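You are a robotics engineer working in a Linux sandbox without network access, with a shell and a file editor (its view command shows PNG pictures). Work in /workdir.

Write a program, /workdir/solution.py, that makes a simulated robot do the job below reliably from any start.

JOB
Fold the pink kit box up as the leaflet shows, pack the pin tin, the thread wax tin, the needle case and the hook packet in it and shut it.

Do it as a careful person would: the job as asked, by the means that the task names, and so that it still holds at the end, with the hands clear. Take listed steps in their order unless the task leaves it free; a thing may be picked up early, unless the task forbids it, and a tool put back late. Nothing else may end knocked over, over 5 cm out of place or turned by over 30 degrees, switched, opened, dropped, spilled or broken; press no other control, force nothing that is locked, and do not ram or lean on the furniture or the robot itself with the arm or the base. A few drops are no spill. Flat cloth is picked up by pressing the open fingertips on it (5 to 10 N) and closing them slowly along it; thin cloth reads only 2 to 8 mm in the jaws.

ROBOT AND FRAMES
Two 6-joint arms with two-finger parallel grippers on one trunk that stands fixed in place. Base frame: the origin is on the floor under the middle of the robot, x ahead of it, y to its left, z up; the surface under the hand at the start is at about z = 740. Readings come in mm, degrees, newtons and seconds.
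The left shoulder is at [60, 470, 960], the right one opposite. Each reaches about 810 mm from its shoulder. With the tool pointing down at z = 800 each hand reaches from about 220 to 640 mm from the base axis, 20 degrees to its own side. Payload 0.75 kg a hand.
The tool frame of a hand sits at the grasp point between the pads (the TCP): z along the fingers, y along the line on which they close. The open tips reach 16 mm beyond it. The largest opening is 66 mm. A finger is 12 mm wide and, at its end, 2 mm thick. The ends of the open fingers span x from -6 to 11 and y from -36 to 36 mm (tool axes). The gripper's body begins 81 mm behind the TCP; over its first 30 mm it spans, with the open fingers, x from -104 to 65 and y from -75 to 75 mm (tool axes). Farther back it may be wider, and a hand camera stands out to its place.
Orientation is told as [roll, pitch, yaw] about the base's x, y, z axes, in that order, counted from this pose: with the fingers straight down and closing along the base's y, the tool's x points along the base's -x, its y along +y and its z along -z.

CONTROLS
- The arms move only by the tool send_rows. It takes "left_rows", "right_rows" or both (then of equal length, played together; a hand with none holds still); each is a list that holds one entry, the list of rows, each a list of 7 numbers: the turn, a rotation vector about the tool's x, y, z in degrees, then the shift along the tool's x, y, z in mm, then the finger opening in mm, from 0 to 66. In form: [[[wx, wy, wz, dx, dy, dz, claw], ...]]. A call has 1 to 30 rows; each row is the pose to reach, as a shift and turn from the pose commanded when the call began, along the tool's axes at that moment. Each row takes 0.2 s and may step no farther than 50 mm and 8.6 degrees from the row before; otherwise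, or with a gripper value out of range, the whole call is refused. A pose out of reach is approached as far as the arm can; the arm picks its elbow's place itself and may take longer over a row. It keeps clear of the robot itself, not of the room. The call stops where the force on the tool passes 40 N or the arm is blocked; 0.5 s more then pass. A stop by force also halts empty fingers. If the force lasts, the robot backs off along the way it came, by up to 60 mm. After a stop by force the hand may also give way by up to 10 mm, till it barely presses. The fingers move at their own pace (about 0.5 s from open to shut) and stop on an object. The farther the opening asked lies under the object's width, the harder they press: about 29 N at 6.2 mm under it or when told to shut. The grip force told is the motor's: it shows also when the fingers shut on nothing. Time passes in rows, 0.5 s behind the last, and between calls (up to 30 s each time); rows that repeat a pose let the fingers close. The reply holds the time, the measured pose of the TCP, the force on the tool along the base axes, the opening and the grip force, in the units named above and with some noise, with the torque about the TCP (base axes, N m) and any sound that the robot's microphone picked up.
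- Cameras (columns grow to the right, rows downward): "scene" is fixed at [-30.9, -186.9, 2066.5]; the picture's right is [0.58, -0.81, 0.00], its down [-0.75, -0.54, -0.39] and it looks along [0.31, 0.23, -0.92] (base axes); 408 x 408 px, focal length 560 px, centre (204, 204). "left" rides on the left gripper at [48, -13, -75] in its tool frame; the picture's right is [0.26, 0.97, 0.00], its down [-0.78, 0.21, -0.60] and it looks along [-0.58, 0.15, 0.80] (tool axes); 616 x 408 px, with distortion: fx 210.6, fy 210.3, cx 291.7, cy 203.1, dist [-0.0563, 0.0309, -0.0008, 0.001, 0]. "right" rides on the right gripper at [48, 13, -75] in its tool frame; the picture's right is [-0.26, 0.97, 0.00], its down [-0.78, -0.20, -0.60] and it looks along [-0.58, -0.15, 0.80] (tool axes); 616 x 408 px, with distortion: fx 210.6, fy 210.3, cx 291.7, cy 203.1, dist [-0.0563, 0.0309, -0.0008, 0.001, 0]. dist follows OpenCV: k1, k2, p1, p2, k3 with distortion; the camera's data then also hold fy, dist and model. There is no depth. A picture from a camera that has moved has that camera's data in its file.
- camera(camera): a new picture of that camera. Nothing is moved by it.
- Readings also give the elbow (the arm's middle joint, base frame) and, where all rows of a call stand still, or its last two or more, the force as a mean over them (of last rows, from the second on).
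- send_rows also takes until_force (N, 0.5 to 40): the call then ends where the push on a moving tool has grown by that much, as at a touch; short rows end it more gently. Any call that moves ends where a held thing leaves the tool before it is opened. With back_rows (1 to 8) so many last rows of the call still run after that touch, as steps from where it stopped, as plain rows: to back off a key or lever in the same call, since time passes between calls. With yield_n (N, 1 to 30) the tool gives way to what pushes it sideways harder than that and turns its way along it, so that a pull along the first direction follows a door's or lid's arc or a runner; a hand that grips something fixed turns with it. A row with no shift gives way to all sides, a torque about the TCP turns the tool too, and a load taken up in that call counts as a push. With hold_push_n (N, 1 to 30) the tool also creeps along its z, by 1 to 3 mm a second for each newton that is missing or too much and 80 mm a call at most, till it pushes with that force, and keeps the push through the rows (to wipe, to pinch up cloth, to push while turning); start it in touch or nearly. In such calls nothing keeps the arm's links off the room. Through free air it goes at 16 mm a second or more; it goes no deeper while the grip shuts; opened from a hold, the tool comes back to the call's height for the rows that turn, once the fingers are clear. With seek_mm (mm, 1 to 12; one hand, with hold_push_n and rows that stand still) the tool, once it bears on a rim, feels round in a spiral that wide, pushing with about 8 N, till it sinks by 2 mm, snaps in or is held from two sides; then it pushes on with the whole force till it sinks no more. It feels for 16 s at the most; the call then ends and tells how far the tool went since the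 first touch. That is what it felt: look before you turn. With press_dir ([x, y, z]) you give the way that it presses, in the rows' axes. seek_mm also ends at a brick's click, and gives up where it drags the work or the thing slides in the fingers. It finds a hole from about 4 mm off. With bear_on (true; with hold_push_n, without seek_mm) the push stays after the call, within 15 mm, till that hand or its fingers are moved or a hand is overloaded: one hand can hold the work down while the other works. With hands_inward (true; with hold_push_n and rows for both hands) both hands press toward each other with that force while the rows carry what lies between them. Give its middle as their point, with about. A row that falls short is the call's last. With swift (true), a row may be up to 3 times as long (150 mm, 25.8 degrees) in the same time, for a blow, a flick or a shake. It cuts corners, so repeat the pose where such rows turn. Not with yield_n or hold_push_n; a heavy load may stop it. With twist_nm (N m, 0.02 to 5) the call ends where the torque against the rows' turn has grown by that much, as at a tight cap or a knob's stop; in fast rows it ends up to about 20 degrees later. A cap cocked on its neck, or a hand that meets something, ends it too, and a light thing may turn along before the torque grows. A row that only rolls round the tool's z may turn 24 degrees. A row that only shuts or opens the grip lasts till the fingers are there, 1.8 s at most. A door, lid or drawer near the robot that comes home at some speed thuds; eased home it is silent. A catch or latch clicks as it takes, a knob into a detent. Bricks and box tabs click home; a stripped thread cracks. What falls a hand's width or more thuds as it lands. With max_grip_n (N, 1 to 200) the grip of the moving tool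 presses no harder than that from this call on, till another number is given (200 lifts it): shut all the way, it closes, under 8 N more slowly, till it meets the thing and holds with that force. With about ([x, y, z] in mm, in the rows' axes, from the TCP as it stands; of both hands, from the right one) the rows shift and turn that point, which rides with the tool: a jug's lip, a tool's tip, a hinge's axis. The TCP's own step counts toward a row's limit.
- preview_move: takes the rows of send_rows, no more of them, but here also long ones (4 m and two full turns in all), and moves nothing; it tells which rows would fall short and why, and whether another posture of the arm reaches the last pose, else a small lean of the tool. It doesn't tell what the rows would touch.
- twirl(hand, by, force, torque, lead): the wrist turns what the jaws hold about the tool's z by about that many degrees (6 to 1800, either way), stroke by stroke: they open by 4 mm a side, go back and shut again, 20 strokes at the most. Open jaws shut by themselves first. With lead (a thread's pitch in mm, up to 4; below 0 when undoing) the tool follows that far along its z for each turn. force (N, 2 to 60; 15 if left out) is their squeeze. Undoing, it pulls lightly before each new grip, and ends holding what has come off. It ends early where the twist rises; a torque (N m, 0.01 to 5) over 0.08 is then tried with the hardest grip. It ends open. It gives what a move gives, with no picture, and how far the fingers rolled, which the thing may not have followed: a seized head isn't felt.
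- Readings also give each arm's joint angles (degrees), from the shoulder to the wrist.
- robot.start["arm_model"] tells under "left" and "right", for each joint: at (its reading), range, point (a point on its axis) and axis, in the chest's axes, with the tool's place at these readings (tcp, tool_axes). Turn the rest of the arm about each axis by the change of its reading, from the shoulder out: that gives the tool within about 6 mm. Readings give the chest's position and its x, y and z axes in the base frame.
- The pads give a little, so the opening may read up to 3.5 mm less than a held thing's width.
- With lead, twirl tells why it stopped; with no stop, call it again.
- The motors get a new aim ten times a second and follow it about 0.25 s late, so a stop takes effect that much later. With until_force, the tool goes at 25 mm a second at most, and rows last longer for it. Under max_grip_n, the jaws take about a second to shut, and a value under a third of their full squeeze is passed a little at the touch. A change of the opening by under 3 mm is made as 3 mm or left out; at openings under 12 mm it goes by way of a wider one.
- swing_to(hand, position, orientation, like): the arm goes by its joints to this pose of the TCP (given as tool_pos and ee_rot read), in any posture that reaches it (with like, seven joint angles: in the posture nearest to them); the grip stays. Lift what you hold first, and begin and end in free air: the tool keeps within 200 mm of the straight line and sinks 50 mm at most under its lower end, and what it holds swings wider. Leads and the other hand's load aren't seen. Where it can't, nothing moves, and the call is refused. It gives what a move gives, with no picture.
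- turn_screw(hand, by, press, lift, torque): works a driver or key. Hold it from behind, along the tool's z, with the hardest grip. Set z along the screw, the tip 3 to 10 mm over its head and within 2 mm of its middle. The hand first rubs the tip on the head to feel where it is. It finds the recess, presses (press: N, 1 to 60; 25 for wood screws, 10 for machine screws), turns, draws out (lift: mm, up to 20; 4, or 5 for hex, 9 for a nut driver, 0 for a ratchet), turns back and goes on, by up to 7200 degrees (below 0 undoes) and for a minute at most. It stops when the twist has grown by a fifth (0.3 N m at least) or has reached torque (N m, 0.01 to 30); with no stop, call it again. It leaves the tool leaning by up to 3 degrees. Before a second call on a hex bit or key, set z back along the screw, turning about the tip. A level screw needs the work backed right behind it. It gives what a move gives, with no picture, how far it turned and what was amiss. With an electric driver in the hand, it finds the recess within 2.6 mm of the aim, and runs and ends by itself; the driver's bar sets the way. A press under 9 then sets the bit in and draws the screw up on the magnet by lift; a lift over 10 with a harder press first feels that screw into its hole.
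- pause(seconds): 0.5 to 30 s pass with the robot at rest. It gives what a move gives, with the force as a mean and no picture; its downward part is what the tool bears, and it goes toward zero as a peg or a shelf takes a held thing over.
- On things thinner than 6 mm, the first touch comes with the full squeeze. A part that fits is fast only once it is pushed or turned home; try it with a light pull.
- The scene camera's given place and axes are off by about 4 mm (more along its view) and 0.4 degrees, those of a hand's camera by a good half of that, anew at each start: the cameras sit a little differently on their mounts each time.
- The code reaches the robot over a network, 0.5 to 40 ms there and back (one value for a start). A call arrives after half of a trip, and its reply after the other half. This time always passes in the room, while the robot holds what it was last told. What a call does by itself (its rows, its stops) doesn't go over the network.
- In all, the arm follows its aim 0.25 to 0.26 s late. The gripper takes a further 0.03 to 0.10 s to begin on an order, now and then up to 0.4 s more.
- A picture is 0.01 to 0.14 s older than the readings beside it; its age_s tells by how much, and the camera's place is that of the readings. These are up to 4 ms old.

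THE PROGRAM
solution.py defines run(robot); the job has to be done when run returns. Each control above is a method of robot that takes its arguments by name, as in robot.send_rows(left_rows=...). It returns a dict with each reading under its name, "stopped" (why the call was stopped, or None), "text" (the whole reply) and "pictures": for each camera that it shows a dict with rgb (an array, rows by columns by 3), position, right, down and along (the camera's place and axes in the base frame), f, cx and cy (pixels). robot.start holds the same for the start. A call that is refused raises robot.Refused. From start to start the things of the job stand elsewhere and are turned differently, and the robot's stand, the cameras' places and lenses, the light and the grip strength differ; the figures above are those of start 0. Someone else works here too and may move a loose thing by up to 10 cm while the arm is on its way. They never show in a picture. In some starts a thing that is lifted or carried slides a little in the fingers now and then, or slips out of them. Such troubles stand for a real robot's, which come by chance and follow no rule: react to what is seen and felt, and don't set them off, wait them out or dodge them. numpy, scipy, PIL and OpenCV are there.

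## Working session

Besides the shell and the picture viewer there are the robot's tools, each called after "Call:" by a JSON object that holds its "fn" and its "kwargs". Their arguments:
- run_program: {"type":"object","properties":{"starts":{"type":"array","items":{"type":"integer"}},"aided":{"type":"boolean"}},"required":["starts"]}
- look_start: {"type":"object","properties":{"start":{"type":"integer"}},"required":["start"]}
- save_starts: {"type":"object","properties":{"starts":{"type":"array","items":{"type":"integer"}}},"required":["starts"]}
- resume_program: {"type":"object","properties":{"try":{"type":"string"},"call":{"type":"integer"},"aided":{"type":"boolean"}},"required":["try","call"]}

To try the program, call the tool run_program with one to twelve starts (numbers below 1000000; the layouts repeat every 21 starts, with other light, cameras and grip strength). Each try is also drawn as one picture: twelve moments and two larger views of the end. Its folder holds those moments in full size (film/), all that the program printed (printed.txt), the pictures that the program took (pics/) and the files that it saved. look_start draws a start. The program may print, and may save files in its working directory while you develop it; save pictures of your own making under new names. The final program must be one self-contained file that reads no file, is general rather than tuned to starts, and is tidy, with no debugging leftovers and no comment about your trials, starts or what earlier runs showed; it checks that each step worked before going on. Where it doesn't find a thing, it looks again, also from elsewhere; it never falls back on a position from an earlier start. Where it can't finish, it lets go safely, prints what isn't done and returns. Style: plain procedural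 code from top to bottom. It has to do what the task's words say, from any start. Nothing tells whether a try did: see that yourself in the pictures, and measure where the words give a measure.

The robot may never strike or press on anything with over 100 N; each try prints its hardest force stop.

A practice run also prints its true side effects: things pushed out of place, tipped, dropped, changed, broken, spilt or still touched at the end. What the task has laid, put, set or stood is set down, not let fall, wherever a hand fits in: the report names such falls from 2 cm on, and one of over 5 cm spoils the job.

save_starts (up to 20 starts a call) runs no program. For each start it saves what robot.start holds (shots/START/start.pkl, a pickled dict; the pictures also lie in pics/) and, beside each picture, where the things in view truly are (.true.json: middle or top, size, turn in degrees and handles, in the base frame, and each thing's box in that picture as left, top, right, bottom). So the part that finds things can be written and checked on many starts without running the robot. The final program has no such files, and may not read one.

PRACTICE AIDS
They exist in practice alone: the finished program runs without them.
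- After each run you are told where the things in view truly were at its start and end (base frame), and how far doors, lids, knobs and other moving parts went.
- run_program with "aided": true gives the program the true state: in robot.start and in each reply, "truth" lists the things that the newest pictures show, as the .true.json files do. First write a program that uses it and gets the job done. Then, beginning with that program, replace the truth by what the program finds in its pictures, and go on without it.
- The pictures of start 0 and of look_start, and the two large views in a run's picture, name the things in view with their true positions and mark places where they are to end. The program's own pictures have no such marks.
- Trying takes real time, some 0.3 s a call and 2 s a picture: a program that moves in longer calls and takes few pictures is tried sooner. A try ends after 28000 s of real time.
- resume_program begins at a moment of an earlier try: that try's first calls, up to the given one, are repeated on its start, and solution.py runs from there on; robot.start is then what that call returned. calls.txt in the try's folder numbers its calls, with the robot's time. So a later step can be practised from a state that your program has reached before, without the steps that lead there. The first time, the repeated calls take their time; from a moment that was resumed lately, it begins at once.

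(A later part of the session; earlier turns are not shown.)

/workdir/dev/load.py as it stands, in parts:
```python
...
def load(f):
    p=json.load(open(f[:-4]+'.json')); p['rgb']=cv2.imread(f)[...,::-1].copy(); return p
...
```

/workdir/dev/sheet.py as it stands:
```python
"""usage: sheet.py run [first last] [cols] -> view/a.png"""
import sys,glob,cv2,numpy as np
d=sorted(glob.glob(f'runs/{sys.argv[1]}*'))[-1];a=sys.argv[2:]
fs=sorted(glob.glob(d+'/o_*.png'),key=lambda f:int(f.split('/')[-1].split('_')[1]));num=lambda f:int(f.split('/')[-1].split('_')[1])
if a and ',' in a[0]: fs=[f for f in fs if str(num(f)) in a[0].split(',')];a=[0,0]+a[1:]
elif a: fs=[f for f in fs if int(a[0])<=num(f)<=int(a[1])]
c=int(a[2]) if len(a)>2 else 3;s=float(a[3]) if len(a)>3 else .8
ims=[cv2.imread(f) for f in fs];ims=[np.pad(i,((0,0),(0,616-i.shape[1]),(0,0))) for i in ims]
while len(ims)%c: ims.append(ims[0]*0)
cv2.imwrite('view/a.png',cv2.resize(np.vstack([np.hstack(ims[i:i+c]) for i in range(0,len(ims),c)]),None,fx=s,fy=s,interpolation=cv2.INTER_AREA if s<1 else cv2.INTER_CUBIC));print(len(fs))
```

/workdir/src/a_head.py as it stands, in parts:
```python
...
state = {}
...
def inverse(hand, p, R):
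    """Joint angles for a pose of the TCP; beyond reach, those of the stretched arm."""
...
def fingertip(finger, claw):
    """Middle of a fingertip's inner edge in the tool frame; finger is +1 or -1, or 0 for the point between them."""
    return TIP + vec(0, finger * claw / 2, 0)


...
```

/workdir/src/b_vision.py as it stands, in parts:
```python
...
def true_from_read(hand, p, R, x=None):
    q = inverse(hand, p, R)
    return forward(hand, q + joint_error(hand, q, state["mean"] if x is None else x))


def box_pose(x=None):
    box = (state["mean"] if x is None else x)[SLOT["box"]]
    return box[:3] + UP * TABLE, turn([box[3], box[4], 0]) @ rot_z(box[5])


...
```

```bash
cd /workdir; cut -c1-220 runs/058_start1/dbg.txt | head -90
```

```text
find_box scene 508 514 [358.3 -125.3 2.9] TRUE (359,-128,1,3)
[5] look left 720/740+11 EST [358.3 -124.7 1.6] TRUE (359,-128,1,3)
[7] look left 600/602+11 EST [358.4 -125.5 2.9] TRUE (359,-128,1,3)
[9] look left 734/774+7 EST [358.3 -125.4 3.1] TRUE (359,-128,1,3)
[11] look left 1119/1167+61 EST [358.2 -125.2 3.3] TRUE (359,-128,1,3)
[13] look left 870/872+21 EST [358.2 -125.1 3.3] TRUE (359,-128,1,3)
[16] look right 850/852+14 EST [364. -121.5 3.8] TRUE (359,-128,1,3)
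[18] look right 557/558+27 EST [363.7 -121.5 3.8] TRUE (359,-128,1,3)
[20] look right 489/492+1 EST [364.1 -121.2 3.8] TRUE (359,-128,1,3)
[22] look right 549/629+35 EST [364. -121. 3.8] TRUE (359,-128,1,3)
[24] look right 778/898+8 EST [363.6 -121.2 3.7] TRUE (359,-128,1,3)
fingers {'left': np.True_, 'right': np.True_}
thing notions board 1.38 [451. 278. 740.] 175.5 TRUE [448.0, 274.0, 744.0] -95.0
thing pin tin 1.67 [521. 309. 748.] 0 TRUE [521.0, 308.0, 757.0] -95.0
thing thread wax tin 1.86 [514. 230. 748.] 0 TRUE [514.0, 228.0, 757.0] -95.0
thing needle case 1.78 [443. 275. 748.] 90.0 TRUE [443.0, 274.0, 757.0] -91.0
thing hook packet 1.9 [375. 286. 748.] 79.5 TRUE [370.0, 281.0, 757.0] -100.0
===== fold the left side up 0
CP 00 call 26 t=56
draw the blank along PLAN 25/25 l [0 200] l0
draw the blank along PLAN 25/25 r [0 -30] l0
[28] look left 406/406+21 EST [363.6 -121.1 3.7] TRUE (359,-128,1,3)
[32] look right 687/698+6 EST [363.6 -120.9 3.7] TRUE (359,-128,2,3)
[38] look right 613/626+5 EST [417.7 -126.1 7.7] TRUE (414,-133,2,7)
[39] look left 401/401+8 EST [417.6 -125.8 7.7] TRUE (414,-133,2,7)
lift a side PLAN 13/17 r ((-144.4, 40), 25, 1) hold [40 40] l45
[42] look left 523/548+5 EST [417.3 -125.6 7.7] TRUE (414,-133,2,7)
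[46] look right 582/599+0 EST [417.4 -125.2 7.7] TRUE (414,-133,1,7)
[48] push 8.0 r tip[-144.5 38.9 -0.7] err[-2.7 -0.2 -0.6] F23 w57.0 g5.2 (414,-133,1,7)
[49] push 9.5 r tip[-144.4 39. -0.8] err[-2.4 -0.1 -0.6] F21 w57.4 g6.4 (414,-133,1,7)
[50] prised r tip[-137.8 39.8 23.1] err[-8.5 0.8 -7.5] F20 w57.8 g8.2 (414,-132,1,7) ssi-=30
[51] more r tip[-128.3 39.7 34.7] err[-1.7 0.4 -1.] F15 w57.0 g5.5 (414,-132,1,7) ssi-=48
[53] look right 378/386+2 EST [419.8 -121.3 8.] ssi-=19 TRUE (414,-132,1,7) ssi-=20
[54] right hand out of reach, approached as far as the arm can: row 4 (row 4: the arm would meet the robot's body; short by 4.0 mm and 4.0 degrees)
[54] bent r tip[-124.9 38.5 8.1] err[-61.3 -1.6 -8.] F5 w55.4 g0.1 (414,-132,1,7) ssi-=20
[55] held r tip[-125.6 37.8 7.2] err[-61.9 -2.2 -9.] F4 w55.4 g0.0 (413,-131,1,7) ssi-=20
[57] look right 538/547+31 EST [416.5 -122.6 7.4] ssi-=23 TRUE (414,-131,1,7) ssi-=21
===== fold the left side up 1
CP 00_1 call 57 t=113
[62] right hand out of reach, approached as far as the arm can: row 6 (row 6: the arm would meet the robot's body; short by 8.0 mm and 1.0 degrees)
find_box scene 595 600 [415.9 -125.9 7.1] ssi-=23 TRUE (413,-131,2,7) ssi-=21
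[68] look scene 596/601+40 EST [416.3 -125.7 7.1] ssi-=23 TRUE (413,-131,2,7) ssi-=21
lift a side PLAN 13/17 r ((-144.4, 40), 25, 1) hold [40 40] l45
[70] look left 565/586+10 EST [415.1 -124.8 7.6] ssi-=22 TRUE (413,-131,2,7) ssi-=21
[74] look right 263/265+2 EST [417.1 -123.5 7.7] ssi-=22 TRUE (415,-133,1,7) ssi-=21
[75] right hand out of reach, approached as far as the arm can: row 2 (row 2: the arm would meet the robot's body; short by 5.0 mm and 3.0 degrees)
[75] bent r tip[-145.2 42.9 23.9] err[-81.4 3.7 4.4] F6 w56.8 g0.0 (414,-133,1,7) ssi-=21
[76] held r tip[-145.9 41.8 22.4] err[-82.1 2.7 2.9] F3 w56.8 g0.1 (414,-133,1,7) ssi-=21
[78] look right 546/556+17 EST [417.1 -124.8 7.7] ssi-=23 TRUE (414,-133,1,7) ssi-=21
===== fold the left side up 2
CP 00_2 call 78 t=158
find_box scene 593 598 [417.3 -125.1 7.6] ssi-=23 TRUE (414,-133,2,7) ssi-=21
[86] look scene 594/600+41 EST [417.4 -125.1 7.6] ssi-=23 TRUE (414,-133,2,7) ssi-=21
lift a side PLAN 13/17 r ((-144.4, 40), 25, 1) hold [40 40] l45
[88] look left 535/565+8 EST [417.5 -125.6 7.8] ssi-=22 TRUE (414,-133,2,7) ssi-=21
[91] right hand out of reach, approached as far as the arm can: row 16 (row 16: the arm would meet the robot's body; short by 10.0 mm and 2.0 degrees)
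[92] look right 330/336+5 EST [417.3 -125.7 7.8] ssi-=22 TRUE (414,-134,1,7) ssi-=21
[93] right hand out of reach, approached as far as the arm can: row 1 (row 1: the arm would meet the robot's body; short by 12.0 mm and 3.0 degrees)
[93] bent r tip[-183.1 38. 52.9] err[-116.7 -2.3 29.] F5 w56.1 g0.0 (414,-134,1,7) ssi-=21
[94] held r tip[-182.9 37.9 51.9] err[-116.5 -2.3 28.1] F4 w56.1 g0.0 (414,-134,1,7) ssi-=21
[96] look right 530/552+5 EST [418.3 -126.1 8.1] ssi-=22 TRUE (414,-134,1,7) ssi-=21
===== fold the left side up 3
CP 00_3 call 96 t=197
find_box scene 600 605 [416.9 -127.1 7.9] ssi-=23 TRUE (414,-134,2,7) ssi-=21
[104] look scene 598/604+40 EST [417. -127. 7.9] ssi-=23 TRUE (414,-134,2,7) ssi-=21
lift a side PLAN 13/17 r ((-144.4, 40), 25, 1) hold [40 40] l45
[106] look left 540/576+6 EST [417.1 -127.1 8.] ssi-=22 TRUE (414,-134,2,7) ssi-=21
[110] look right 72/72+18 EST [417.2 -127. 8.] ssi-=22 TRUE (414,-135,1,7) ssi-=21
[111] right hand out of reach, approached as far as the arm can: row 1 (row 1: the arm would meet the robot's body; short by 24.0 mm and 3.0 degrees)
[111] bent r tip[-251. 74.1 93.3] err[-182. 30.7 69.6] F10 w56.3 g0.0 (414,-135,1,8) ssi-=21
[112] held r tip[-250.7 75.4 93.9] err[-181.8 31.9 70.1] F6 w56.3 g0.0 (413,-135,1,8) ssi-=21
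[114] look right 212/212+16 EST [419.5 -125.7 8.5] ssi-=18 TRUE (413,-135,1,8) ssi-=21
```

```bash
cd /workdir; grep -h "out of reach\|MISHAP\|PLAN\|=====" runs/058_start0/dbg.txt | cut -c1-200 | head -40; echo; grep -c "out of reach" runs/058_*/dbg.txt; grep -A12 "fold the left side up 3" runs/058_start0/dbg.txt | cut -c1-200; tail -12 runs/058_start0/dbg.txt | cut -c1-250
```

```text
===== fold the left side up 0
draw the blank along PLAN 25/25 l [0 200] l0
draw the blank along PLAN 25/25 r [0 -30] l0
draw the blank along PLAN 25/25 l [0 200] l0
draw the blank along PLAN 25/25 r [0 -30] l0
draw the blank along PLAN 25/25 l [0 200] l0
draw the blank along PLAN 25/25 r [0 -30] l0
lift a side PLAN 14/18 r ((-144.4, 40), 25, 1) hold [70 40] l35
[80] right hand out of reach, approached as far as the arm can: row 3 (row 3: the arm would meet the robot's body; short by 5.0 mm and 1.0 degrees)
===== fold the left side up 1
draw the blank along PLAN 25/25 l [0 200] l0
draw the blank along PLAN 25/25 r [0 -30] l0
MISHAP stopped in row 8 (right hand): the force on the tool passed its limit at 56 N (the readings are from after the stop); the commanded pose is now the measured one
===== fold the left side up 2
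draw the blank along PLAN 25/25 l [0 200] l0
draw the blank along PLAN 25/25 r [0 -30] l0
lift a side PLAN 13/17 r ((-144.4, 40), 25, 1) hold [70 40] l35
[134] right hand out of reach, approached as far as the arm can: row 4 (row 4: the arm would meet the robot's body; short by 7.0 mm and 3.0 degrees)
===== fold the left side up 3
lift a side PLAN 13/17 r ((-144.4, 40), 25, 1) hold [70 40] l35
[153] right hand out of reach, approached as far as the arm can: row 17 (row 17: the arm would meet the robot's body; short by 6.0 mm and 2.0 degrees)
[155] right hand out of reach, approached as far as the arm can: row 2 (row 2: the arm would meet the robot's body; short by 7.0 mm and 3.0 degrees)

runs/058_start0/dbg.txt:4
runs/058_start1/dbg.txt:6
runs/058_start2/dbg.txt:1
runs/058_start3/dbg.txt:0
runs/058_start5/dbg.txt:0
runs/058_start6/dbg.txt:0
runs/058_start7/dbg.txt:6
runs/058_start8/dbg.txt:0
===== fold the left side up 3
CP 00_3 call 137 t=246
find_box scene 623 626 [424.9 -126.9 12.9] ssi-=21 TRUE (422,-130,2,13) ssi-=19
[148] look scene 616/619+45 EST [424.9 -126.9 12.9] ssi-=21 TRUE (422,-130,2,13) ssi-=19
lift a side PLAN 13/17 r ((-144.4, 40), 25, 1) hold [70 40] l35
[150] look left 678/811+23 EST [425.5 -127.4 12.8] ssi-=20 TRUE (422,-130,2,13) ssi-=19
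[153] right hand out of reach, approached as far as the arm can: row 17 (row 17: the arm would meet the robot's body; short by 6.0 mm and 2.0 degrees)
[154] look right 312/318+12 EST [425.5 -127.3 12.8] ssi-=20 TRUE (421,-132,1,13) ssi-=19
[155] right hand out of reach, approached as far as the arm can: row 2 (row 2: the arm would meet the robot's body; short by 7.0 mm and 3.0 degrees)
[155] bent r tip[-152.8 30.6 22.5] err[-87.4 -9.2 2.3] F8 w57.1 g0.1 (421,-132,1,13) ssi-=19
[156] held r tip[-151.9 31.9 23.] err[-86.5 -8. 2.8] F6 w57.1 g0.0 (421,-132,1,13) ssi-=19
[158] look right 575/606+15 EST [424.8 -127.4 12.8] ssi-=20 TRUE (421,-132,1,13) ssi-=19
===== fold the left side up 3
CP 00_3 call 137 t=246
find_box scene 623 626 [424.9 -126.9 12.9] ssi-=21 TRUE (422,-130,2,13) ssi-=19
[148] look scene 616/619+45 EST [424.9 -126.9 12.9] ssi-=21 TRUE (422,-130,2,13) ssi-=19
lift a side PLAN 13/17 r ((-144.4, 40), 25, 1) hold [70 40] l35
[150] look left 678/811+23 EST [425.5 -127.4 12.8] ssi-=20 TRUE (422,-130,2,13) ssi-=19
[153] right hand out of reach, approached as far as the arm can: row 17 (row 17: the arm would meet the robot's body; short by 6.0 mm and 2.0 degrees)
[154] look right 312/318+12 EST [425.5 -127.3 12.8] ssi-=20 TRUE (421,-132,1,13) ssi-=19
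[155] right hand out of reach, approached as far as the arm can: row 2 (row 2: the arm would meet the robot's body; short by 7.0 mm and 3.0 degrees)
[155] bent r tip[-152.8 30.6 22.5] err[-87.4 -9.2 2.3] F8 w57.1 g0.1 (421,-132,1,13) ssi-=19
[156] held r tip[-151.9 31.9 23.] err[-86.5 -8. 2.8] F6 w57.1 g0.0 (421,-132,1,13) ssi-=19
[158] look right 575/606+15 EST [424.8 -127.4 12.8] ssi-=20 TRUE (421,-132,1,13) ssi-=19
```

```bash
cd /workdir; for s in 2 3 5 6 8; do echo "--- $s"; grep -h "out of reach\|MISHAP\|===== .* [1-9]$\|stopped" runs/058_start$s/dbg.txt | cut -c1-170 | head -24; done
```

```text
--- 2
===== bend the wall top over 1
[269] stopped in row 3 (left hand): the held thing left the tool; the commanded pose is now the measured one
[289] right hand out of reach, approached as far as the arm can: row 1 (row 1: the arm would meet the robot's body; short by 6.0 mm and 1.0 degrees)
MISHAP the edge slips off the finger
===== fold the lid's flap in 1
MISHAP the edge slips off the finger
===== fold the lid's flap in 2
MISHAP the edge slips off the finger
===== fold the lid's flap in 3
MISHAP the edge slips off the finger
--- 3
===== bend the wall top over 1
[266] stopped in row 3 (right hand): the held thing left the tool; the commanded pose is now the measured one
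MISHAP the box is not where it was expected
===== fold the back wall up 1
===== fold the back wall up 2
--- 5
[251] stopped in row 12 (right hand): the held thing left the tool; the commanded pose is now the measured one
MISHAP the box is not where it was expected
===== fold the lid's flap in 1
MISHAP the box is not where it was expected
===== fold the lid's flap in 2
MISHAP the box is not where it was expected
===== fold the lid's flap in 3
MISHAP the box is not where it was expected
--- 6
MISHAP no room to bend the wall top
===== bend the wall top over 1
MISHAP no room to bend the wall top
===== bend the wall top over 2
MISHAP no room to bend the wall top
===== bend the wall top over 3
MISHAP no room to bend the wall top
--- 8
[253] stopped in row 3 (right hand): the held thing left the tool; the commanded pose is now the measured one
===== fold the back wall up 1
MISHAP the needle case is not where it was expected
===== pack the needle case 1
```

```bash
cd /workdir; awk '/===== raise the front/,/===== fold the lid.s flap in 2/' runs/058_start2/dbg.txt | cut -c1-210 | grep -v "^CP\| key " | head -130
```

```text
===== raise the front wall 0
take hold of the box PLAN 18/25 r (('side', -1), ((-124, 0), array([0.8, -0.6]), -1))
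[179] look right 792/590+50 EST [350.2 -20. 185.7] ssi-=80 fea-=83 ssi+=83 fea+=82 TRUE (347,-20,2,-174) front=-1 ssi-=80 fea-=81 ssi+=82
[185] look right 625/420+43 EST [382.3 -25.2 168.9] ssi-=80 fea-=82 ssi+=83 fea+=82 TRUE (378,-24,2,170) ssi-=80 fea-=81 ssi+=82
lift the front wall PLAN 21/24 l ((0, -170.9), 25, 1) hold [0 20] l35
[187] look right 525/319+60 EST [382.3 -24.6 169.] ssi-=80 fea-=82 ssi+=83 fea+=82 TRUE (378,-24,2,170) ssi-=80 fea-=81 ssi+=82 fea+=81
[191] look left 445/429+18 EST [381.6 -24.1 169.1] ssi-=80 fea-=82 ssi+=83 fea+=82 TRUE (378,-24,1,170) ssi-=80 fea-=81 ssi+=82 fea+=81
[193] push 8.0 l tip[-0.1 -171.5 -0.7] err[-1.1 -2.9 -0.5] F33 w57.6 g6.4 (378,-24,1,170) ssi-=80 fea-=81 ssi+=82 fea+=81
[194] prised l tip[-1.4 -157. 29.5] err[-2.1 -7.7 -9.8] F20 w58.4 g5.1 (378,-24,1,169) rim=17 inner=30 ssi-=80 fea-=81 ssi+=82 fea+=81
[195] more l tip[3.1 -140.5 37.] err[2.7 5.7 -10.] F8 w56.8 g1.6 (378,-25,1,169) front=11 rim=15 inner=37 ssi-=80 fea-=81 ssi+=82 fea+=81
[197] look left 320/321+18 EST [383.5 -25.3 169.5] rim=17 ssi-=80 fea-=82 ssi+=83 fea+=82 TRUE (378,-25,1,169) front=1 rim=4 inner=17 ssi-=80 fea-=81 ssi+=82 fea+=81
[199] up l tip[-1.3 -37. 70.5] err[-1.3 -1.1 -0.3] F16 w56.0 g0.1 (378,-25,1,169) front=83 rim=17 inner=32 ssi-=78 fea-=88 ssi+=80 fea+=88
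[200] held l tip[-1.1 -35.7 70.7] err[-1.1 0.1 -0.1] F17 w56.0 g0.1 (378,-25,1,169) front=85 rim=16 inner=31 ssi-=78 fea-=88 ssi+=80 fea+=88
[201] free l tip[-0.4 -119. 88.8] err[-0.5 -0.6 -7.2] F15 w56.0 g0.1 (378,-25,1,169) front=45 rim=7 inner=18 ssi-=78 fea-=82 ssi+=80 fea+=81
[202] look left 485/137+77 EST [383.6 -25.1 168.8] front=45 rim=12 inner=14 ssi-=80 fea-=82 ssi+=83 fea+=82 TRUE (378,-25,1,169) front=45 rim=7 inner=18 ssi-=78 fea-=82 ssi+=80 fea+=81
DONE raise the front wall EST [383.6 -25.1 168.8] front=45 rim=12 inner=14 ssi-=80 fea-=82 bea-=82 ssi+=83 fea+=82 bea+=83 TRUE (378,-25,1,169) front=45 rim=7 inner=18 ssi-=78 fea-=82 bea-=81 ssi+=80 fea+=81 be
===== bend the wall top over 0
take hold of the box PLAN 23/25 l (('side', 1), ((124, -40), array([-1., 0.]), -1))
[206] look left 305/201+30 EST [382.1 -24.3 168.5] front=45 rim=12 inner=14 ssi-=80 fea-=82 ssi+=83 fea+=82 TRUE (378,-24,2,169) front=45 rim=7 inner=18 ssi-=78 fea-=81 ssi+=80 fea+=81
[212] look left 290/194+31 EST [386.7 -16.3 168.1] front=45 rim=8 inner=18 ssi-=80 fea-=82 ssi+=83 fea+=82 TRUE (381,-17,2,168) front=45 rim=7 inner=18 ssi-=78 fea-=81 ssi+=82 fea+=81
bend the wall top PLAN -2/4 l ((0, -146), array([-0.5, 0.9]), -1)
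[214] look left 536/301+84 EST [386.3 -16.3 167.8] front=45 rim=8 inner=18 ssi-=80 fea-=82 ssi+=83 fea+=82 TRUE (381,-17,2,168) front=45 rim=7 inner=18 ssi-=78 fea-=81 ssi+=82 fea+=81
[217] twisted l tip[-0.2 -101. 35.2] err[-0.5 -2.8 -7.5] F20 w2.0 g25.7 (382,-18,2,168) front=26 rim=18 inner=97 ssi-=78 fea-=81 ssi+=82 fea+=81
[219] held l tip[-0.2 -100.7 35.] err[-0.4 -2.5 -7.7] F16 w2.0 g24.9 (381,-18,2,168) front=26 rim=17 inner=99 ssi-=78 fea-=81 ssi+=82 fea+=81
[222] free l tip[30.1 -101. 93.6] err[-0.1 -0.9 -7.6] F15 w30.0 g0.0 (379,-19,2,168) front=35 rim=7 inner=56 ssi-=78 fea-=81 ssi+=82 fea+=81
[223] look left 213/35+85 EST [382.8 -17.8 168.3] front=45 rim=39 inner=7 ssi-=80 fea-=82 ssi+=83 fea+=82 TRUE (379,-19,2,168) front=35 rim=7 inner=56 ssi-=78 fea-=81 ssi+=82 fea+=81
===== bend the wall top over 1
find_box scene 614 482 [382.7 -19.1 168.] front=39 rim=37 inner=6 ssi-=80 fea-=82 ssi+=83 fea+=82 TRUE (379,-19,2,168) rim=7 inner=56 fea+=81
[226] look scene 608/476+89 EST [382.8 -19.3 168.] front=37 rim=39 inner=8 ssi-=80 fea-=82 ssi+=83 fea+=82 TRUE (379,-19,2,168) rim=7 inner=56 fea+=81
bend the wall top PLAN 9/15 l ((0, -146), array([-0.5, 0.9]), 1)
[228] look left 925/750+65 EST [383.6 -19.6 167.8] front=30 rim=43 inner=16 ssi-=80 fea-=82 ssi+=83 fea+=82 TRUE (379,-19,2,168) front=35 rim=7 inner=56 ssi-=78 fea-=81 ssi+=82 fea+=81
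[231] twisted l tip[0.7 -95.1 34.9] err[0.4 -3.6 -7.1] F20 w2.0 g24.9 (378,-27,2,169) front=28 rim=13 inner=101 ssi-=78 fea-=81 ssi+=82 fea+=81
[233] held l tip[0.6 -94.7 34.8] err[0.4 -3.2 -7.2] F16 w2.0 g25.5 (378,-28,2,169) front=28 rim=13 inner=101 ssi-=78 fea-=81 ssi+=82 fea+=81
[236] free l tip[30.7 -96.9 96.1] err[0.5 -1. -6.1] F14 w30.0 g0.1 (377,-25,2,168) front=35 rim=7 inner=58 ssi-=78 fea-=81 ssi+=82 fea+=81
[237] look left 617/394+62 EST [382.1 -23.1 168.] front=34 rim=29 inner=38 ssi-=80 fea-=82 ssi+=83 fea+=82 TRUE (377,-25,2,168) front=35 rim=7 inner=58 ssi-=78 fea-=81 ssi+=82 fea+=81
DONE bend the wall top over EST [382.1 -23.1 168.] front=34 rim=29 inner=38 ssi-=80 fea-=82 bea-=82 ssi+=83 fea+=82 bea+=83 TRUE (377,-25,2,168) front=35 rim=7 inner=58 ssi-=78 fea-=81 bea-=81 ssi+=82 fea+=81 b
===== click the inner wall down 0
take hold of the box PLAN 20/20 l (('side', 1), ((124, 0), array([-1., 0.]), 1))
[239] look left 900/699+61 EST [382.3 -25. 168.] front=35 rim=26 inner=41 ssi-=80 fea-=82 ssi+=83 fea+=82 TRUE (377,-25,2,168) front=35 rim=7 inner=58 fea-=81 ssi+=82 fea+=81
[245] look left 891/659+63 EST [385.5 31.2 201.3] front=35 rim=26 inner=41 ssi-=80 fea-=82 ssi+=83 fea+=82 TRUE (380,32,2,-159) front=36 rim=7 inner=58 fea-=81 ssi+=83 fea+=81
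roll the wall top over PLAN 14/14 l (-1, -1) hold ((122, 15), array([-1., 0.]), -1)
[248] look right 804/496+63 EST [385.7 31.5 201.3] front=35 rim=25 inner=41 ssi-=80 fea-=82 ssi+=83 fea+=82 TRUE (380,32,2,-159) front=36 rim=7 inner=58 fea-=81 ssi+=83 fea+=81
[252] look right 286/162+28 EST [387.4 33.4 201.3] front=35 rim=25 inner=41 ssi-=80 fea-=82 ssi+=90 fea+=82 TRUE (382,34,1,-158) front=36 rim=7 inner=58 fea-=81 ssi+=89 fea+=85
[254] look left 490/424+43 EST [386.8 33.9 201.5] front=35 rim=25 inner=42 ssi-=80 fea-=82 ssi+=90 fea+=82 TRUE (382,34,1,-158) front=36 rim=7 inner=58 ssi-=78 fea-=81 ssi+=89 fea+=85
[269] stopped in row 3 (left hand): the held thing left the tool; the commanded pose is now the measured one
[273] shut l tip[-51.5 -61.7 28.2] err[0.4 -5.6 -9.4] F9 w18.8 g24.4 (379,38,3,-156,t1) front=91 rim=22 inner=136 ssi-=90 fea-=90 ssi+=91 fea+=90
[274] upright l tip[-51.5 -68.2 22.2] err[0.5 -4.8 -7.7] F12 w10.0 g24.7 (378,38,2,-156) front=91 rim=49 inner=126 ssi-=90 fea-=90 ssi+=91 fea+=90
press the wall top PLAN 16/18 r [55 -70] l24
[280] look right 217/218+24 EST [381. 37.1 202.3] front=90 rim=58 inner=122 ssi-=90 fea-=90 ssi+=90 fea+=90 TRUE (373,37,2,-157) front=91 rim=59 inner=121 ssi-=90 fea-=90 ssi+=91 fea+=90
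[282] look right 301/297+36 EST [380.2 37.4 202.3] front=90 rim=58 inner=122 ssi-=90 fea-=90 ssi+=90 fea+=90 TRUE (373,37,2,-157) front=91 rim=59 inner=121 ssi-=90 fea-=90 ssi+=91 fea+=90
[283] landed r tip[59. -70.9 52.2] err[2.5 -1.2 0.5] F14 w0.0 g19.9 (373,37,2,-157) front=91 rim=59 inner=120 ssi-=90 fea-=90 ssi+=91 fea+=90
[285] lean -6 l tip[-53.3 -65.6 19.8] err[0.3 0.3 -0.4] F15 w8.8 g23.0 (372,38,1,-157) front=90 rim=66 inner=114 ssi-=90 fea-=90 ssi+=91 fea+=90
[286] lean -12 l tip[-53.5 -65.1 18.5] err[0.2 0.7 -0.8] F18 w11.6 g25.3 (372,38,1,-157) front=90 rim=77 inner=103 ssi-=90 fea-=90 ssi+=91 fea+=90
[287] heard: click, click
[287] lean -18 l tip[-53.6 -64.9 16.7] err[-0. 0.5 -1.7] F22 w14.8 g25.2 (372,38,1,-157) front=90 rim=80 inner=101 ssi-=90 fea-=90 ssi+=91 fea+=90
[288] lean -24 l tip[-53.3 -64.8 14.1] err[0.3 0.1 -3.1] F26 w18.4 g25.1 (372,38,1,-157) front=90 rim=80 inner=100 ssi-=90 fea-=90 ssi+=92 fea+=90
[289] right hand out of reach, approached as far as the arm can: row 1 (row 1: the arm would meet the robot's body; short by 6.0 mm and 1.0 degrees)
[289] pressed r tip[59.3 -69.4 50.] err[0. 0.1 0.] F20 w0.0 g19.5 (372,38,1,-157) front=90 rim=80 inner=100 ssi-=90 fea-=90 ssi+=92 fea+=90
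[291] upright l tip[-53.2 -65.2 16.2] err[0.5 -0.6 -4.6] F18 w8.8 g6.9 (372,38,2,-157) front=90 rim=80 inner=100 ssi-=90 fea-=90 ssi+=92 fea+=90
[296] look left 326/264+17 EST [376.9 37.8 203.1] front=90 rim=90 inner=90 ssi-=91 fea-=90 ssi+=90 fea+=90 TRUE (372,39,2,-157) front=90 rim=79 inner=100 ssi-=90 fea-=90 ssi+=91 fea+=90
[299] look scene 556/477+80 EST [376.6 37.4 202.9] front=90 rim=90 inner=90 ssi-=91 fea-=90 ssi+=90 fea+=90 TRUE (372,39,2,-157) front=90 rim=79 inner=100 ssi-=90
DONE click the inner wall down EST [376.6 37.4 202.9] front=90 rim=90 inner=90 ssi-=91 fea-=90 bea-=81 ssi+=90 fea+=90 bea+=82 TRUE (372,39,2,-157) front=90 rim=79 inner=100 ssi-=90 bea+=82
===== fold the back wall up 0
take hold of the box PLAN 25/25 l (('side', -1), ((-112, -25), array([1., 0.]), -1))
[301] look left 462/343+46 EST [376.8 37.2 202.9] TRUE (372,39,2,-157)
[307] look left 476/377+41 EST [368.2 47.4 200.7] TRUE (364,49,2,-159)
tip the tray PLAN 12/12 r (('side', 1), ((112, -25), array([-1., 0.]), -1))
[310] look right 466/293+45 EST [370.2 49.5 200.6] TRUE (364,49,2,-159)
[313] tipped r tip[95.6 99.8 64.4] err[-1.4 -8.8 11.] F15 w2.0 g24.8 (393,-22,73,-156,t86) back=86
[314] held r tip[95.1 99.7 64.3] err[-2. -8.9 11.] F12 w2.0 g25.1 (393,-21,73,-156,t86) back=86
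[319] look scene 518/471+80 EST [371.3 34. 201.9] back=33 TRUE (371,23,40,-158,t33) back=34
DONE fold the back wall up EST [371.3 34. 201.9] front=89 rim=87 inner=90 back=33 ssi-=91 fea-=90 bea-=81 ssi+=90 fea+=90 bea+=82 TRUE (371,23,40,-158,t33) front=90 rim=79 inner=100 back=34 lid=-2 ssi+=90 bea+=
===== fold the lid's flap in 0
take hold of the box PLAN 25/25 r (('side', 1), ((112, -25), array([-1., 0.]), -1))
[321] look right 394/214+54 EST [371.4 33.9 201.9] TRUE (371,23,40,-158,t33) lid=-2
[327] look right 410/205+54 EST [364.5 49.2 200.6] TRUE (363,37,40,-159,t33) lid=-2
fold a flap of the lid PLAN 20/23 r ((0, 292.2), 25, -1) hold [0 140] l35
[330] look left 492/328+42 EST [367.4 46.6 200.4] TRUE (363,37,40,-159,t33) lid=-2
[334] look right 412/408+22 EST [367.2 46.4 200.4] TRUE (365,35,41,-159,t34)
[336] push 9.0 r tip[4.7 257. 2.9] err[4.5 -31.4 4.] F9 w56.0 g0.1 (365,35,41,-159,t34)
[337] push 10.5 r tip[4.9 253.6 2.9] err[4.7 -34.7 4.1] F9 w56.0 g0.0 (365,35,41,-159,t34)
[338] push 12.0 r tip[4.8 250. 4.2] err[4.7 -38.2 5.5] F10 w56.0 g0.1 (365,35,41,-159,t34)
[339] prised r tip[10.4 241. 19.2] err[9.8 -36.1 -4.7] F8 w56.0 g0.0 (365,35,41,-159,t34)
[340] more r tip[10.4 238.6 23.2] err[9.9 -36.6 -3.8] F8 w56.0 g0.1 (365,35,41,-159,t34)
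[342] look right 431/433+10 EST [366.7 46.8 200.5] flap=-1 TRUE (365,35,41,-159,t34)
[344] push 10.0 r tip[4.1 255.4 4.] err[4.1 -33. 5.3] F10 w56.0 g0.0 (365,35,41,-159,t34)
[345] push 11.5 r tip[4.7 251.4 4.5] err[4.6 -37. 5.8] F9 w56.0 g0.1 (365,35,41,-159,t34)
[346] push 13.0 r tip[3.4 247.4 5.2] err[3.4 -40.9 6.6] F3 w56.0 g0.1 (365,35,41,-159,t34)
[347] prised r tip[9.2 238.7 22.2] err[8.7 -38.4 -1.6] F6 w56.0 g0.1 (364,35,41,-159,t34)
[349] look right 433/435+10 EST [366.3 46.7 200.6] flap=-1 TRUE (364,35,41,-159,t34)
[351] push 11.0 r tip[3.2 252.7 4.1] err[3.2 -35.7 5.4] F7 w56.0 g0.0 (364,35,41,-159,t34)
[352] push 12.5 r tip[2.7 248.9 4.8] err[2.7 -39.4 6.2] F9 w56.0 g0.1 (364,35,41,-159,t34)
[353] push 14.0 r tip[2.8 246. 5.3] err[2.7 -42.1 6.8] F7 w56.0 g0.0 (364,35,41,-159,t34)
[354] prised r tip[11.2 237.8 19.3] err[10.7 -39.2 -4.4] F7 w56.0 g0.0 (364,35,41,-159,t34)
[355] more r tip[11.2 235.4 21.7] err[10.7 -39.6 -4.8] F8 w56.0 g0.0 (364,35,41,-159,t34)
[357] look right 427/430+13 EST [366.4 46.7 200.6] flap=-1 TRUE (364,35,41,-159,t34)
MISHAP the edge slips off the finger
===== fold the lid's flap in 1
find_box scene 527 481 [366.4 45.1 200.7] flap=-4 TRUE (365,35,41,-159,t34)
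[369] look scene 519/477+75 EST [366.3 45.1 200.7] flap=-4 TRUE (365,35,41,-159,t34)
fold a flap of the lid PLAN 20/23 r ((0, 292.2), 25, -1) hold [0 140] l35
[371] look left 396/295+33 EST [366.8 45.2 200.6] flap=-1 TRUE (365,35,41,-159,t34)
[375] look right 422/424+24 EST [367. 45.3 200.6] flap=-1 TRUE (366,35,41,-159,t34)
[377] push 9.0 r tip[4.4 258.9 3.5] err[4.5 -30.1 4.7] F4 w56.8 g0.2 (366,35,41,-159,t34)
[378] push 10.5 r tip[4.5 255.8 3.9] err[4.5 -33. 5.2] F10 w56.8 g0.1 (366,35,41,-159,t34)
[379] push 12.0 r tip[4.1 250.9 4.6] err[4.2 -37.8 6.1] F1 w56.8 g0.0 (366,35,41,-159,t34)
[380] prised r tip[9.8 241.8 20.1] err[9.3 -35.7 -3.5] F7 w56.8 g0.2 (366,35,41,-159,t34)
[382] look right 425/427+7 EST [367.7 45.9 200.6] TRUE (366,35,41,-159,t34)
[384] push 10.0 r tip[5.5 254. 3.2] err[5.5 -33.9 4.2] F8 w54.8 g0.0 (366,35,41,-159,t34)
[385] push 11.5 r tip[5.7 251.2 3.8] err[5.7 -36.7 4.8] F9 w54.8 g0.0 (366,35,41,-159,t34)
[386] push 13.0 r tip[5.5 248.2 4.7] err[5.4 -39.5 6.] F8 w54.8 g0.0 (366,35,41,-159,t34)
[387] prised r tip[12. 239.8 18.4] err[11.4 -36.9 -5.5] F7 w54.8 g0.1 (366,34,41,-159,t34)
[388] more r tip[11.9 237.2 22.6] err[11.5 -37.5 -5.2] F7 w54.8 g0.1 (366,34,41,-159,t34)
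[390] look right 439/442+11 EST [367.7 46. 200.6] flap=-1 TRUE (366,34,41,-159,t34)
[392] push 11.0 r tip[5.8 251.6 3.6] err[5.7 -36.2 4.8] F8 w54.8 g0.1 (366,34,41,-159,t34)
[393] push 12.5 r tip[3.9 248.3 5.6] err[3.9 -39.5 6.8] F5 w54.8 g0.0 (366,34,41,-159,t34)
[394] push 14.0 r tip[4.4 244.8 5.6] err[4.4 -42.7 7.1] F2 w54.8 g0.1 (366,34,41,-159,t34)
[395] prised r tip[12. 237.2 18.6] err[11.5 -39.4 -5.3] F7 w54.8 g0.0 (366,34,41,-159,t34)
[396] more r tip[12.5 235.6 21.5] err[12. -39. -6.] F7 w54.8 g0.0 (366,34,41,-159,t34)
[398] look right 427/431+14 EST [367.8 45.8 200.6] TRUE (366,34,41,-159,t34)
MISHAP the edge slips off the finger
===== fold the lid's flap in 2
```

```bash
cd /workdir; python3 dev/sheet.py 058_start2 330,334,342,375 2 0.9
```

```text
4
```

View /workdir/view/a.png

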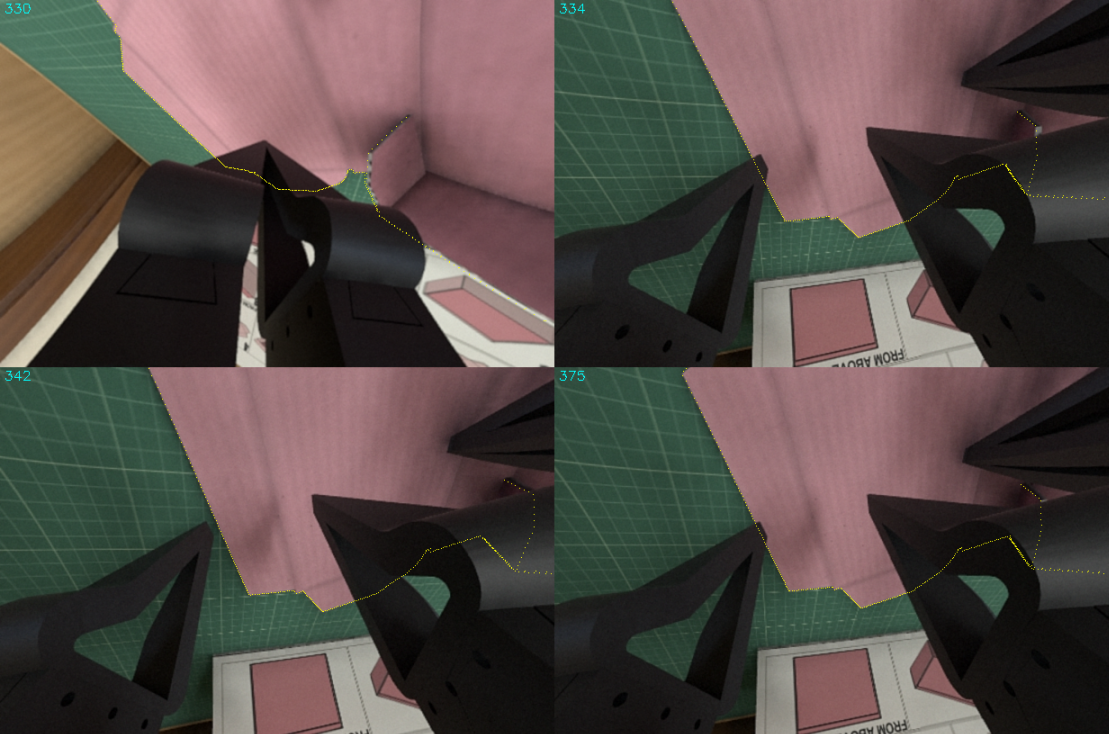

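```bash
cd /workdir; cat dev/lib.py; cat > /tmp/t.py <<'E'
exec(open('/workdir/dev/load.py').read())
np.set_printoptions(precision=1,suppress=True)
for n in (334,342,349,375,382):
    pre,cam,pic,read,T,step=pickle.load(open(f'runs/058_start2/v_{n}.pkl','rb'))
    state.update(pre); p,R=true_from_read(cam,*read); b,B=box_pose()
    print(n,(p+R@fingertip(-1,56)-b)@B, inverse(cam,*read), np.degrees(np.arccos(-R[2,2])))
st,n=pickle.load(open('runs/058_start2/cp_10.pkl','rb')); print(st['bias','right'],st['bias','left'])
st,n=pickle.load(open('runs/058_start2/cp_10_1.pkl','rb')); print(st['bias','right'],st['bias','left'])
for s in (2,3,5,6,8):
  for f in sorted(__import__('glob').glob(f'runs/058_start{s}/cp_??.pkl'))[::3]:
    st,n=pickle.load(open(f,'rb')); print(s,f[-6:-4],st['bias','left'],st['bias','right'])
E
python3 /tmp/t.py; sed -n 330,340p runs/058_start2/calls.txt | cut -c1-200
```

```text
import glob,pickle,sys
exec(''.join(open(f).read() for f in sorted(glob.glob('/workdir/src/?_*.py'))))
np.set_printoptions(precision=2,suppress=True,linewidth=200)
def jac(h,q):
    p,R=forward(h,q);J=np.zeros((6,6))
    for j in range(6):
        p1,R1=forward(h,q+1e-3*(np.arange(6)==j));J[:,j]=np.r_[(p1-p)/1000,np.radians(rotvec(R1@R.T))]/np.radians(1e-3)
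    return J
334 [ -1.5 278.2  31.9] [31.2 39.  85.  11.6 56.8  1.1] 11.93382617742178
342 [  0.8 292.9  19.4] [29.8 39.7 86.4 11.3 55.1 -0.5] 11.355489808211336
349 [  0.4 291.7  18.5] [30.  40.  86.2 11.3 55.1 -0.5] 11.35708245742599
375 [  1.3 280.9  31.4] [31.1 38.8 85.4 11.  57.1  1.2] 11.364577447402366
382 [  3.  292.9  18.7] [29.7 39.7 86.6 11.1 55.3 -1. ] 11.262702857933814
[-1.7 -1.3 -0.5  1.  -1.4 -3.6] [-0.1 -0.4  0.3  0.2 -0.2 -0.1]
[-0.8 -1.  -1.8  1.9 -0.  -3.3] [-0.1 -0.1  0.2 -0.3  0.1  0.1]
2 00 [-0.1  0.2  0.  -0.2  0.   0.1] [-0.3  0.1  0.1  0.7 -0.  -0.8]
2 03 [-0.1  0.7 -0.4 -0.2  0.4  0. ] [-0.   0.8 -0.2  0.6  0.2 -0.3]
2 06 [-0.1  0.9 -0.2 -0.3  0.2 -0. ] [-0.   0.3 -0.2  0.3  0.2  0. ]
2 09 [-0.1 -0.2  0.3  0.1 -0.2  0.1] [-1.3 -1.  -0.2  1.  -1.2 -2.7]
3 00 [ 0.   0.1  0.2 -0.4 -0.2  0.2] [-0.4 -0.2  0.1  0.7 -0.1 -0.4]
3 03 [ 0.   0.3  0.  -0.6  0.1  0.3] [-0.3  0.   0.1  0.9 -0.2 -0.5]
3 06 [-0.   0.6 -0.2 -0.7  0.3  0.5] [-0.1 -0.2  0.3  0.3 -0.3 -0.1]
3 09 [-0.4 -1.3  0.1 -0.2 -0.3 -0.3] [-0.2 -0.4  0.4  0.6 -0.3 -0.3]
3 12 [-0.  -0.9 -0.1  0.5 -0.2 -0.2] [-0.1 -0.   0.3 -0.2 -0.2  0. ]
3 15 [ 0.1 -0.9 -0.3  0.  -0.1  0.3] [-0.   0.1 -0.2  0.   0.   0.2]
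3 18 [ 0.  -0.6 -1.1 -0.1  0.8 -0.1] [-0.   0.1 -0.2  0.   0.   0.2]
5 00 [ 0.1  0.5  0.1 -0.4  0.1  0.3] [-0.4 -0.3  0.2  0.6 -0.1 -0.3]
5 03 [-0.   0.5  0.2 -0.5  0.1  0. ] [-0.2 -0.1  0.4  1.  -0.3 -0.5]
5 06 [-0.1  1.  -0.1 -0.5  0.1  0.1] [-0.1 -0.2  0.4  0.6 -0.3 -0.3]
5 09 [-1.  -0.8  0.3  0.6 -0.5 -1.8] [-0.1 -0.2  0.2  0.6  0.2 -0.2]
6 00 [-0.1  0.2  0.   0.   0.1  0. ] [-0.1 -0.3  0.3  0.5 -0.3 -0.2]
6 03 [-0.   0.2  0.2  0.1 -0.   0.1] [-0.1  0.5 -0.1  0.6  0.  -0.4]
6 06 [-0.   0.5  0.1 -0.1 -0.   0.1] [ 0.   0.2 -0.3  0.2  0.3 -0.1]
8 00 [ 0.1  0.2 -0.   0.1 -0.   0.1] [-0.4 -0.1  0.3  0.5 -0.3 -0.6]
8 03 [-0.1  0.5 -0.3 -0.1  0.1 -0.2] [-0.3  0.1  0.3  0.9 -0.3 -0.7]
8 06 [-0.1  0.8 -0.2 -0.1  0.1 -0.1] [-0.2 -0.2  0.4  0.5 -0.3 -0.4]
8 09 [-0.7 -1.1  0.2  0.3 -0.3 -1. ] [-0.2 -0.2  0.4  0.5 -0.2 -0.5]
8 12 [-0.2 -0.9 -0.3  0.9  0.2 -0.8] [-0.1  0.1  0.1 -0.2  0.  -0.2]
8 15 [ 0.1 -0.9 -0.1  0.3 -0.1 -0.3] [-0.1 -0.1  0.1 -0.1 -0.1 -0.1]
8 18 [ 0.2 -0.6 -0.8  0.1  0.6  0. ] [-0.1 -0.1  0.1 -0.1 -0.1 -0.1]
330 673.2 s camera
331 675.9 s send_rows
332 677.2 s send_rows
333 680.8 s send_rows
334 680.9 s camera
335 683.1 s send_rows
336 684.3 s send_rows
337 685.0 s send_rows
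338 685.8 s send_rows
339 689.4 s send_rows
340 690.3 s send_rows
```

```bash
cd /workdir; awk '/===== click the inner/,/===== fold the lid.s flap in 2/' runs/058_start5/dbg.txt | cut -c1-190 | grep -v "^CP\| key " | sed 's/ssi[-+]=[0-9]* //g; s/fea[-+]=[0-9]* *//g' | head -70
```

```text
===== click the inner wall down 0
roll the wall top over PLAN 21/25 r (1, 1) hold ((-122, 35), array([1. , -0.3]), -1)
[231] look left 444/289+32 EST [387.4 -124.4 -19.6] front=38 rim=27 inner=27 TRUE (388,-126,2,-19) front=38 rim=1 inner=56 
[235] look left 199/104+20 EST [387.3 -124.9 -19.3] front=38 rim=27 inner=27 TRUE (386,-126,2,-19) front=38 rim=1 inner=55 
[237] look right 619/367+114 EST [387. -126.1 -19.5] front=36 rim=36 inner=22 TRUE (386,-127,1,-19) front=38 rim=1 inner=55 
[251] stopped in row 12 (right hand): the held thing left the tool; the commanded pose is now the measured one
[256] shut r tip[48.1 -61.3 24.8] err[-3.7 -5. -12.6] F16 w18.9 g25.6 (382,-130,6,-21,t2) front=91 rim=29 inner=134 
[257] upright r tip[49. -68.9 19.5] err[-3.1 -4.4 -10.3] F12 w8.3 g27.8 (383,-129,6,-20,t2) front=91 rim=58 inner=121 
press the wall top PLAN 12/24 l [-55 -70] l38
[263] look left 380/290+20 EST [384.2 -125.3 -19.9] front=90 rim=58 inner=122 TRUE (383,-128,3,-20,t1) front=91 rim=59 inner=120 back=1 ssi+=9
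[265] look left 427/349+17 EST [384.1 -125.6 -19.8] front=89 rim=58 inner=122 TRUE (383,-127,3,-20,t1) front=91 rim=59 inner=120 back=1 ssi+=9
[266] landed l tip[-56.7 -71.4 52.9] err[-1.6 -1.6 1.4] F16 w0.0 g22.0 (383,-128,3,-20,t1) front=90 rim=59 inner=120 
[268] lean -6 r tip[52.8 -67.2 11.8] err[-0.4 -0.2 -1.9] F21 w10.6 g29.0 (383,-128,1,-20) front=90 rim=65 inner=115 
[269] lean -12 r tip[52.8 -66.8 9.9] err[-0.4 -0.4 -2.7] F20 w14.4 g29.0 (383,-128,1,-20) front=90 rim=66 inner=114 
[270] lean -18 r tip[52.9 -66.9 7.3] err[-0.5 -1.4 -4.] F21 w18.9 g29.5 (383,-128,1,-20) front=90 rim=67 inner=113 
[271] lean -24 r tip[53.2 -66.4 4.6] err[-0.1 -1.8 -5.1] F24 w23.7 g28.9 (383,-128,1,-20) front=90 rim=67 inner=113 
[272] pressed l tip[-56.4 -70.1 51.2] err[0. -0. 0.] F31 w0.0 g21.7 (383,-128,1,-20) front=90 rim=67 inner=113 
[274] upright r tip[53.6 -65.8 9.7] err[0.4 0.6 -4.8] F15 w9.0 g11.1 (383,-127,1,-20) front=90 rim=68 inner=112 
[276] lean -6 r tip[53.1 -67.8 8.5] err[-0.1 -0.9 -5.2] F13 w10.6 g29.3 (383,-129,1,-21) front=90 rim=72 inner=108 
[277] heard: click, click
[277] lean -12 r tip[53.2 -67.9 6.3] err[-0.1 -2. -6.2] F18 w15.4 g29.0 (383,-129,1,-21) front=91 rim=80 inner=100 
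[278] lean -18 r tip[52.9 -67.7 3.8] err[-0.4 -2.7 -7.2] F22 w20.2 g29.0 (383,-128,1,-21) front=91 rim=81 inner=99 
[279] lean -24 r tip[53.1 -67.5 2.7] err[-0.2 -3.1 -6.9] F24 w24.3 g29.5 (383,-128,1,-20) front=91 rim=82 inner=98 
[280] pressed l tip[-56.6 -69. 49.6] err[0.1 0. -0.] F28 w0.0 g22.0 (383,-128,1,-20) front=91 rim=82 inner=98 
[282] upright r tip[53.6 -66.4 9.2] err[0.4 -0.1 -5.3] F14 w9.3 g10.2 (383,-128,1,-20) front=90 rim=83 inner=97 
[287] look right 301/254+11 EST [382.1 -126.4 -20.4] front=89 rim=90 inner=90 TRUE (383,-128,2,-20) front=89 rim=89 inner=90 
[290] look scene 565/495+60 EST [381.8 -126.4 -20.2] front=89 rim=89 inner=90 TRUE (383,-128,2,-20) front=89 rim=89 inner=90 ssi+=91
DONE click the inner wall down EST [381.8 -126.4 -20.2] front=89 rim=89 inner=90 bea-=82 bea+=81 TRUE (383,-128,2,-20) front=89 rim=89 inner=90 bea-=8
===== fold the back wall up 0
take hold of the box PLAN 25/25 r (('side', -1), ((-112, 25), array([1., 0.]), -1))
[292] look right 731/556+62 EST [382.8 -126.2 -20.3] TRUE (383,-128,2,-20)
[298] look right 683/504+52 EST [355.9 -101.4 -34.3] TRUE (355,-104,2,-34)
tip the tray PLAN 7/7 l (('side', -1), ((-112, -25), array([1., 0.]), 1))
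[301] look left 480/331+35 EST [356.8 -103.6 -34.4] TRUE (355,-104,2,-34)
[304] tipped l tip[-95.8 97.6 66.3] err[0.8 -11. 12.2] F24 w1.9 g29.1 (403,-35,69,-40,t71) back=71
[305] held l tip[-95.6 98.2 66.] err[1.1 -10.4 12.2] F22 w1.9 g29.4 (403,-35,69,-40,t71) back=71
[310] look scene 245/445+63 EST [356.7 -91.3 -38.] back=38 TRUE (374,-75,1,-37)
DONE fold the back wall up EST [356.7 -91.3 -38.] front=88 rim=88 inner=90 back=38 bea-=82 bea+=81 TRUE (374,-75,1,-37) front=89 rim=88 inner=91 lid=-1 ssi-=8
===== fold the lid's flap in 0
take hold of the box PLAN 25/25 l (('side', -1), ((-112, -25), array([1., 0.]), -1))
MISHAP the box is not where it was expected
===== fold the lid's flap in 1
find_box scene 336 441 [356.9 -80.7 -41.5] flap=1 TRUE (374,-75,1,-37) lid=-1
[316] look scene 338/445+58 EST [357.5 -80.3 -41.4] flap=2 TRUE (374,-75,1,-37) lid=-1
take hold of the box PLAN 25/25 l (('side', -1), ((-112, -25), array([1., 0.]), -1))
MISHAP the box is not where it was expected
===== fold the lid's flap in 2
```

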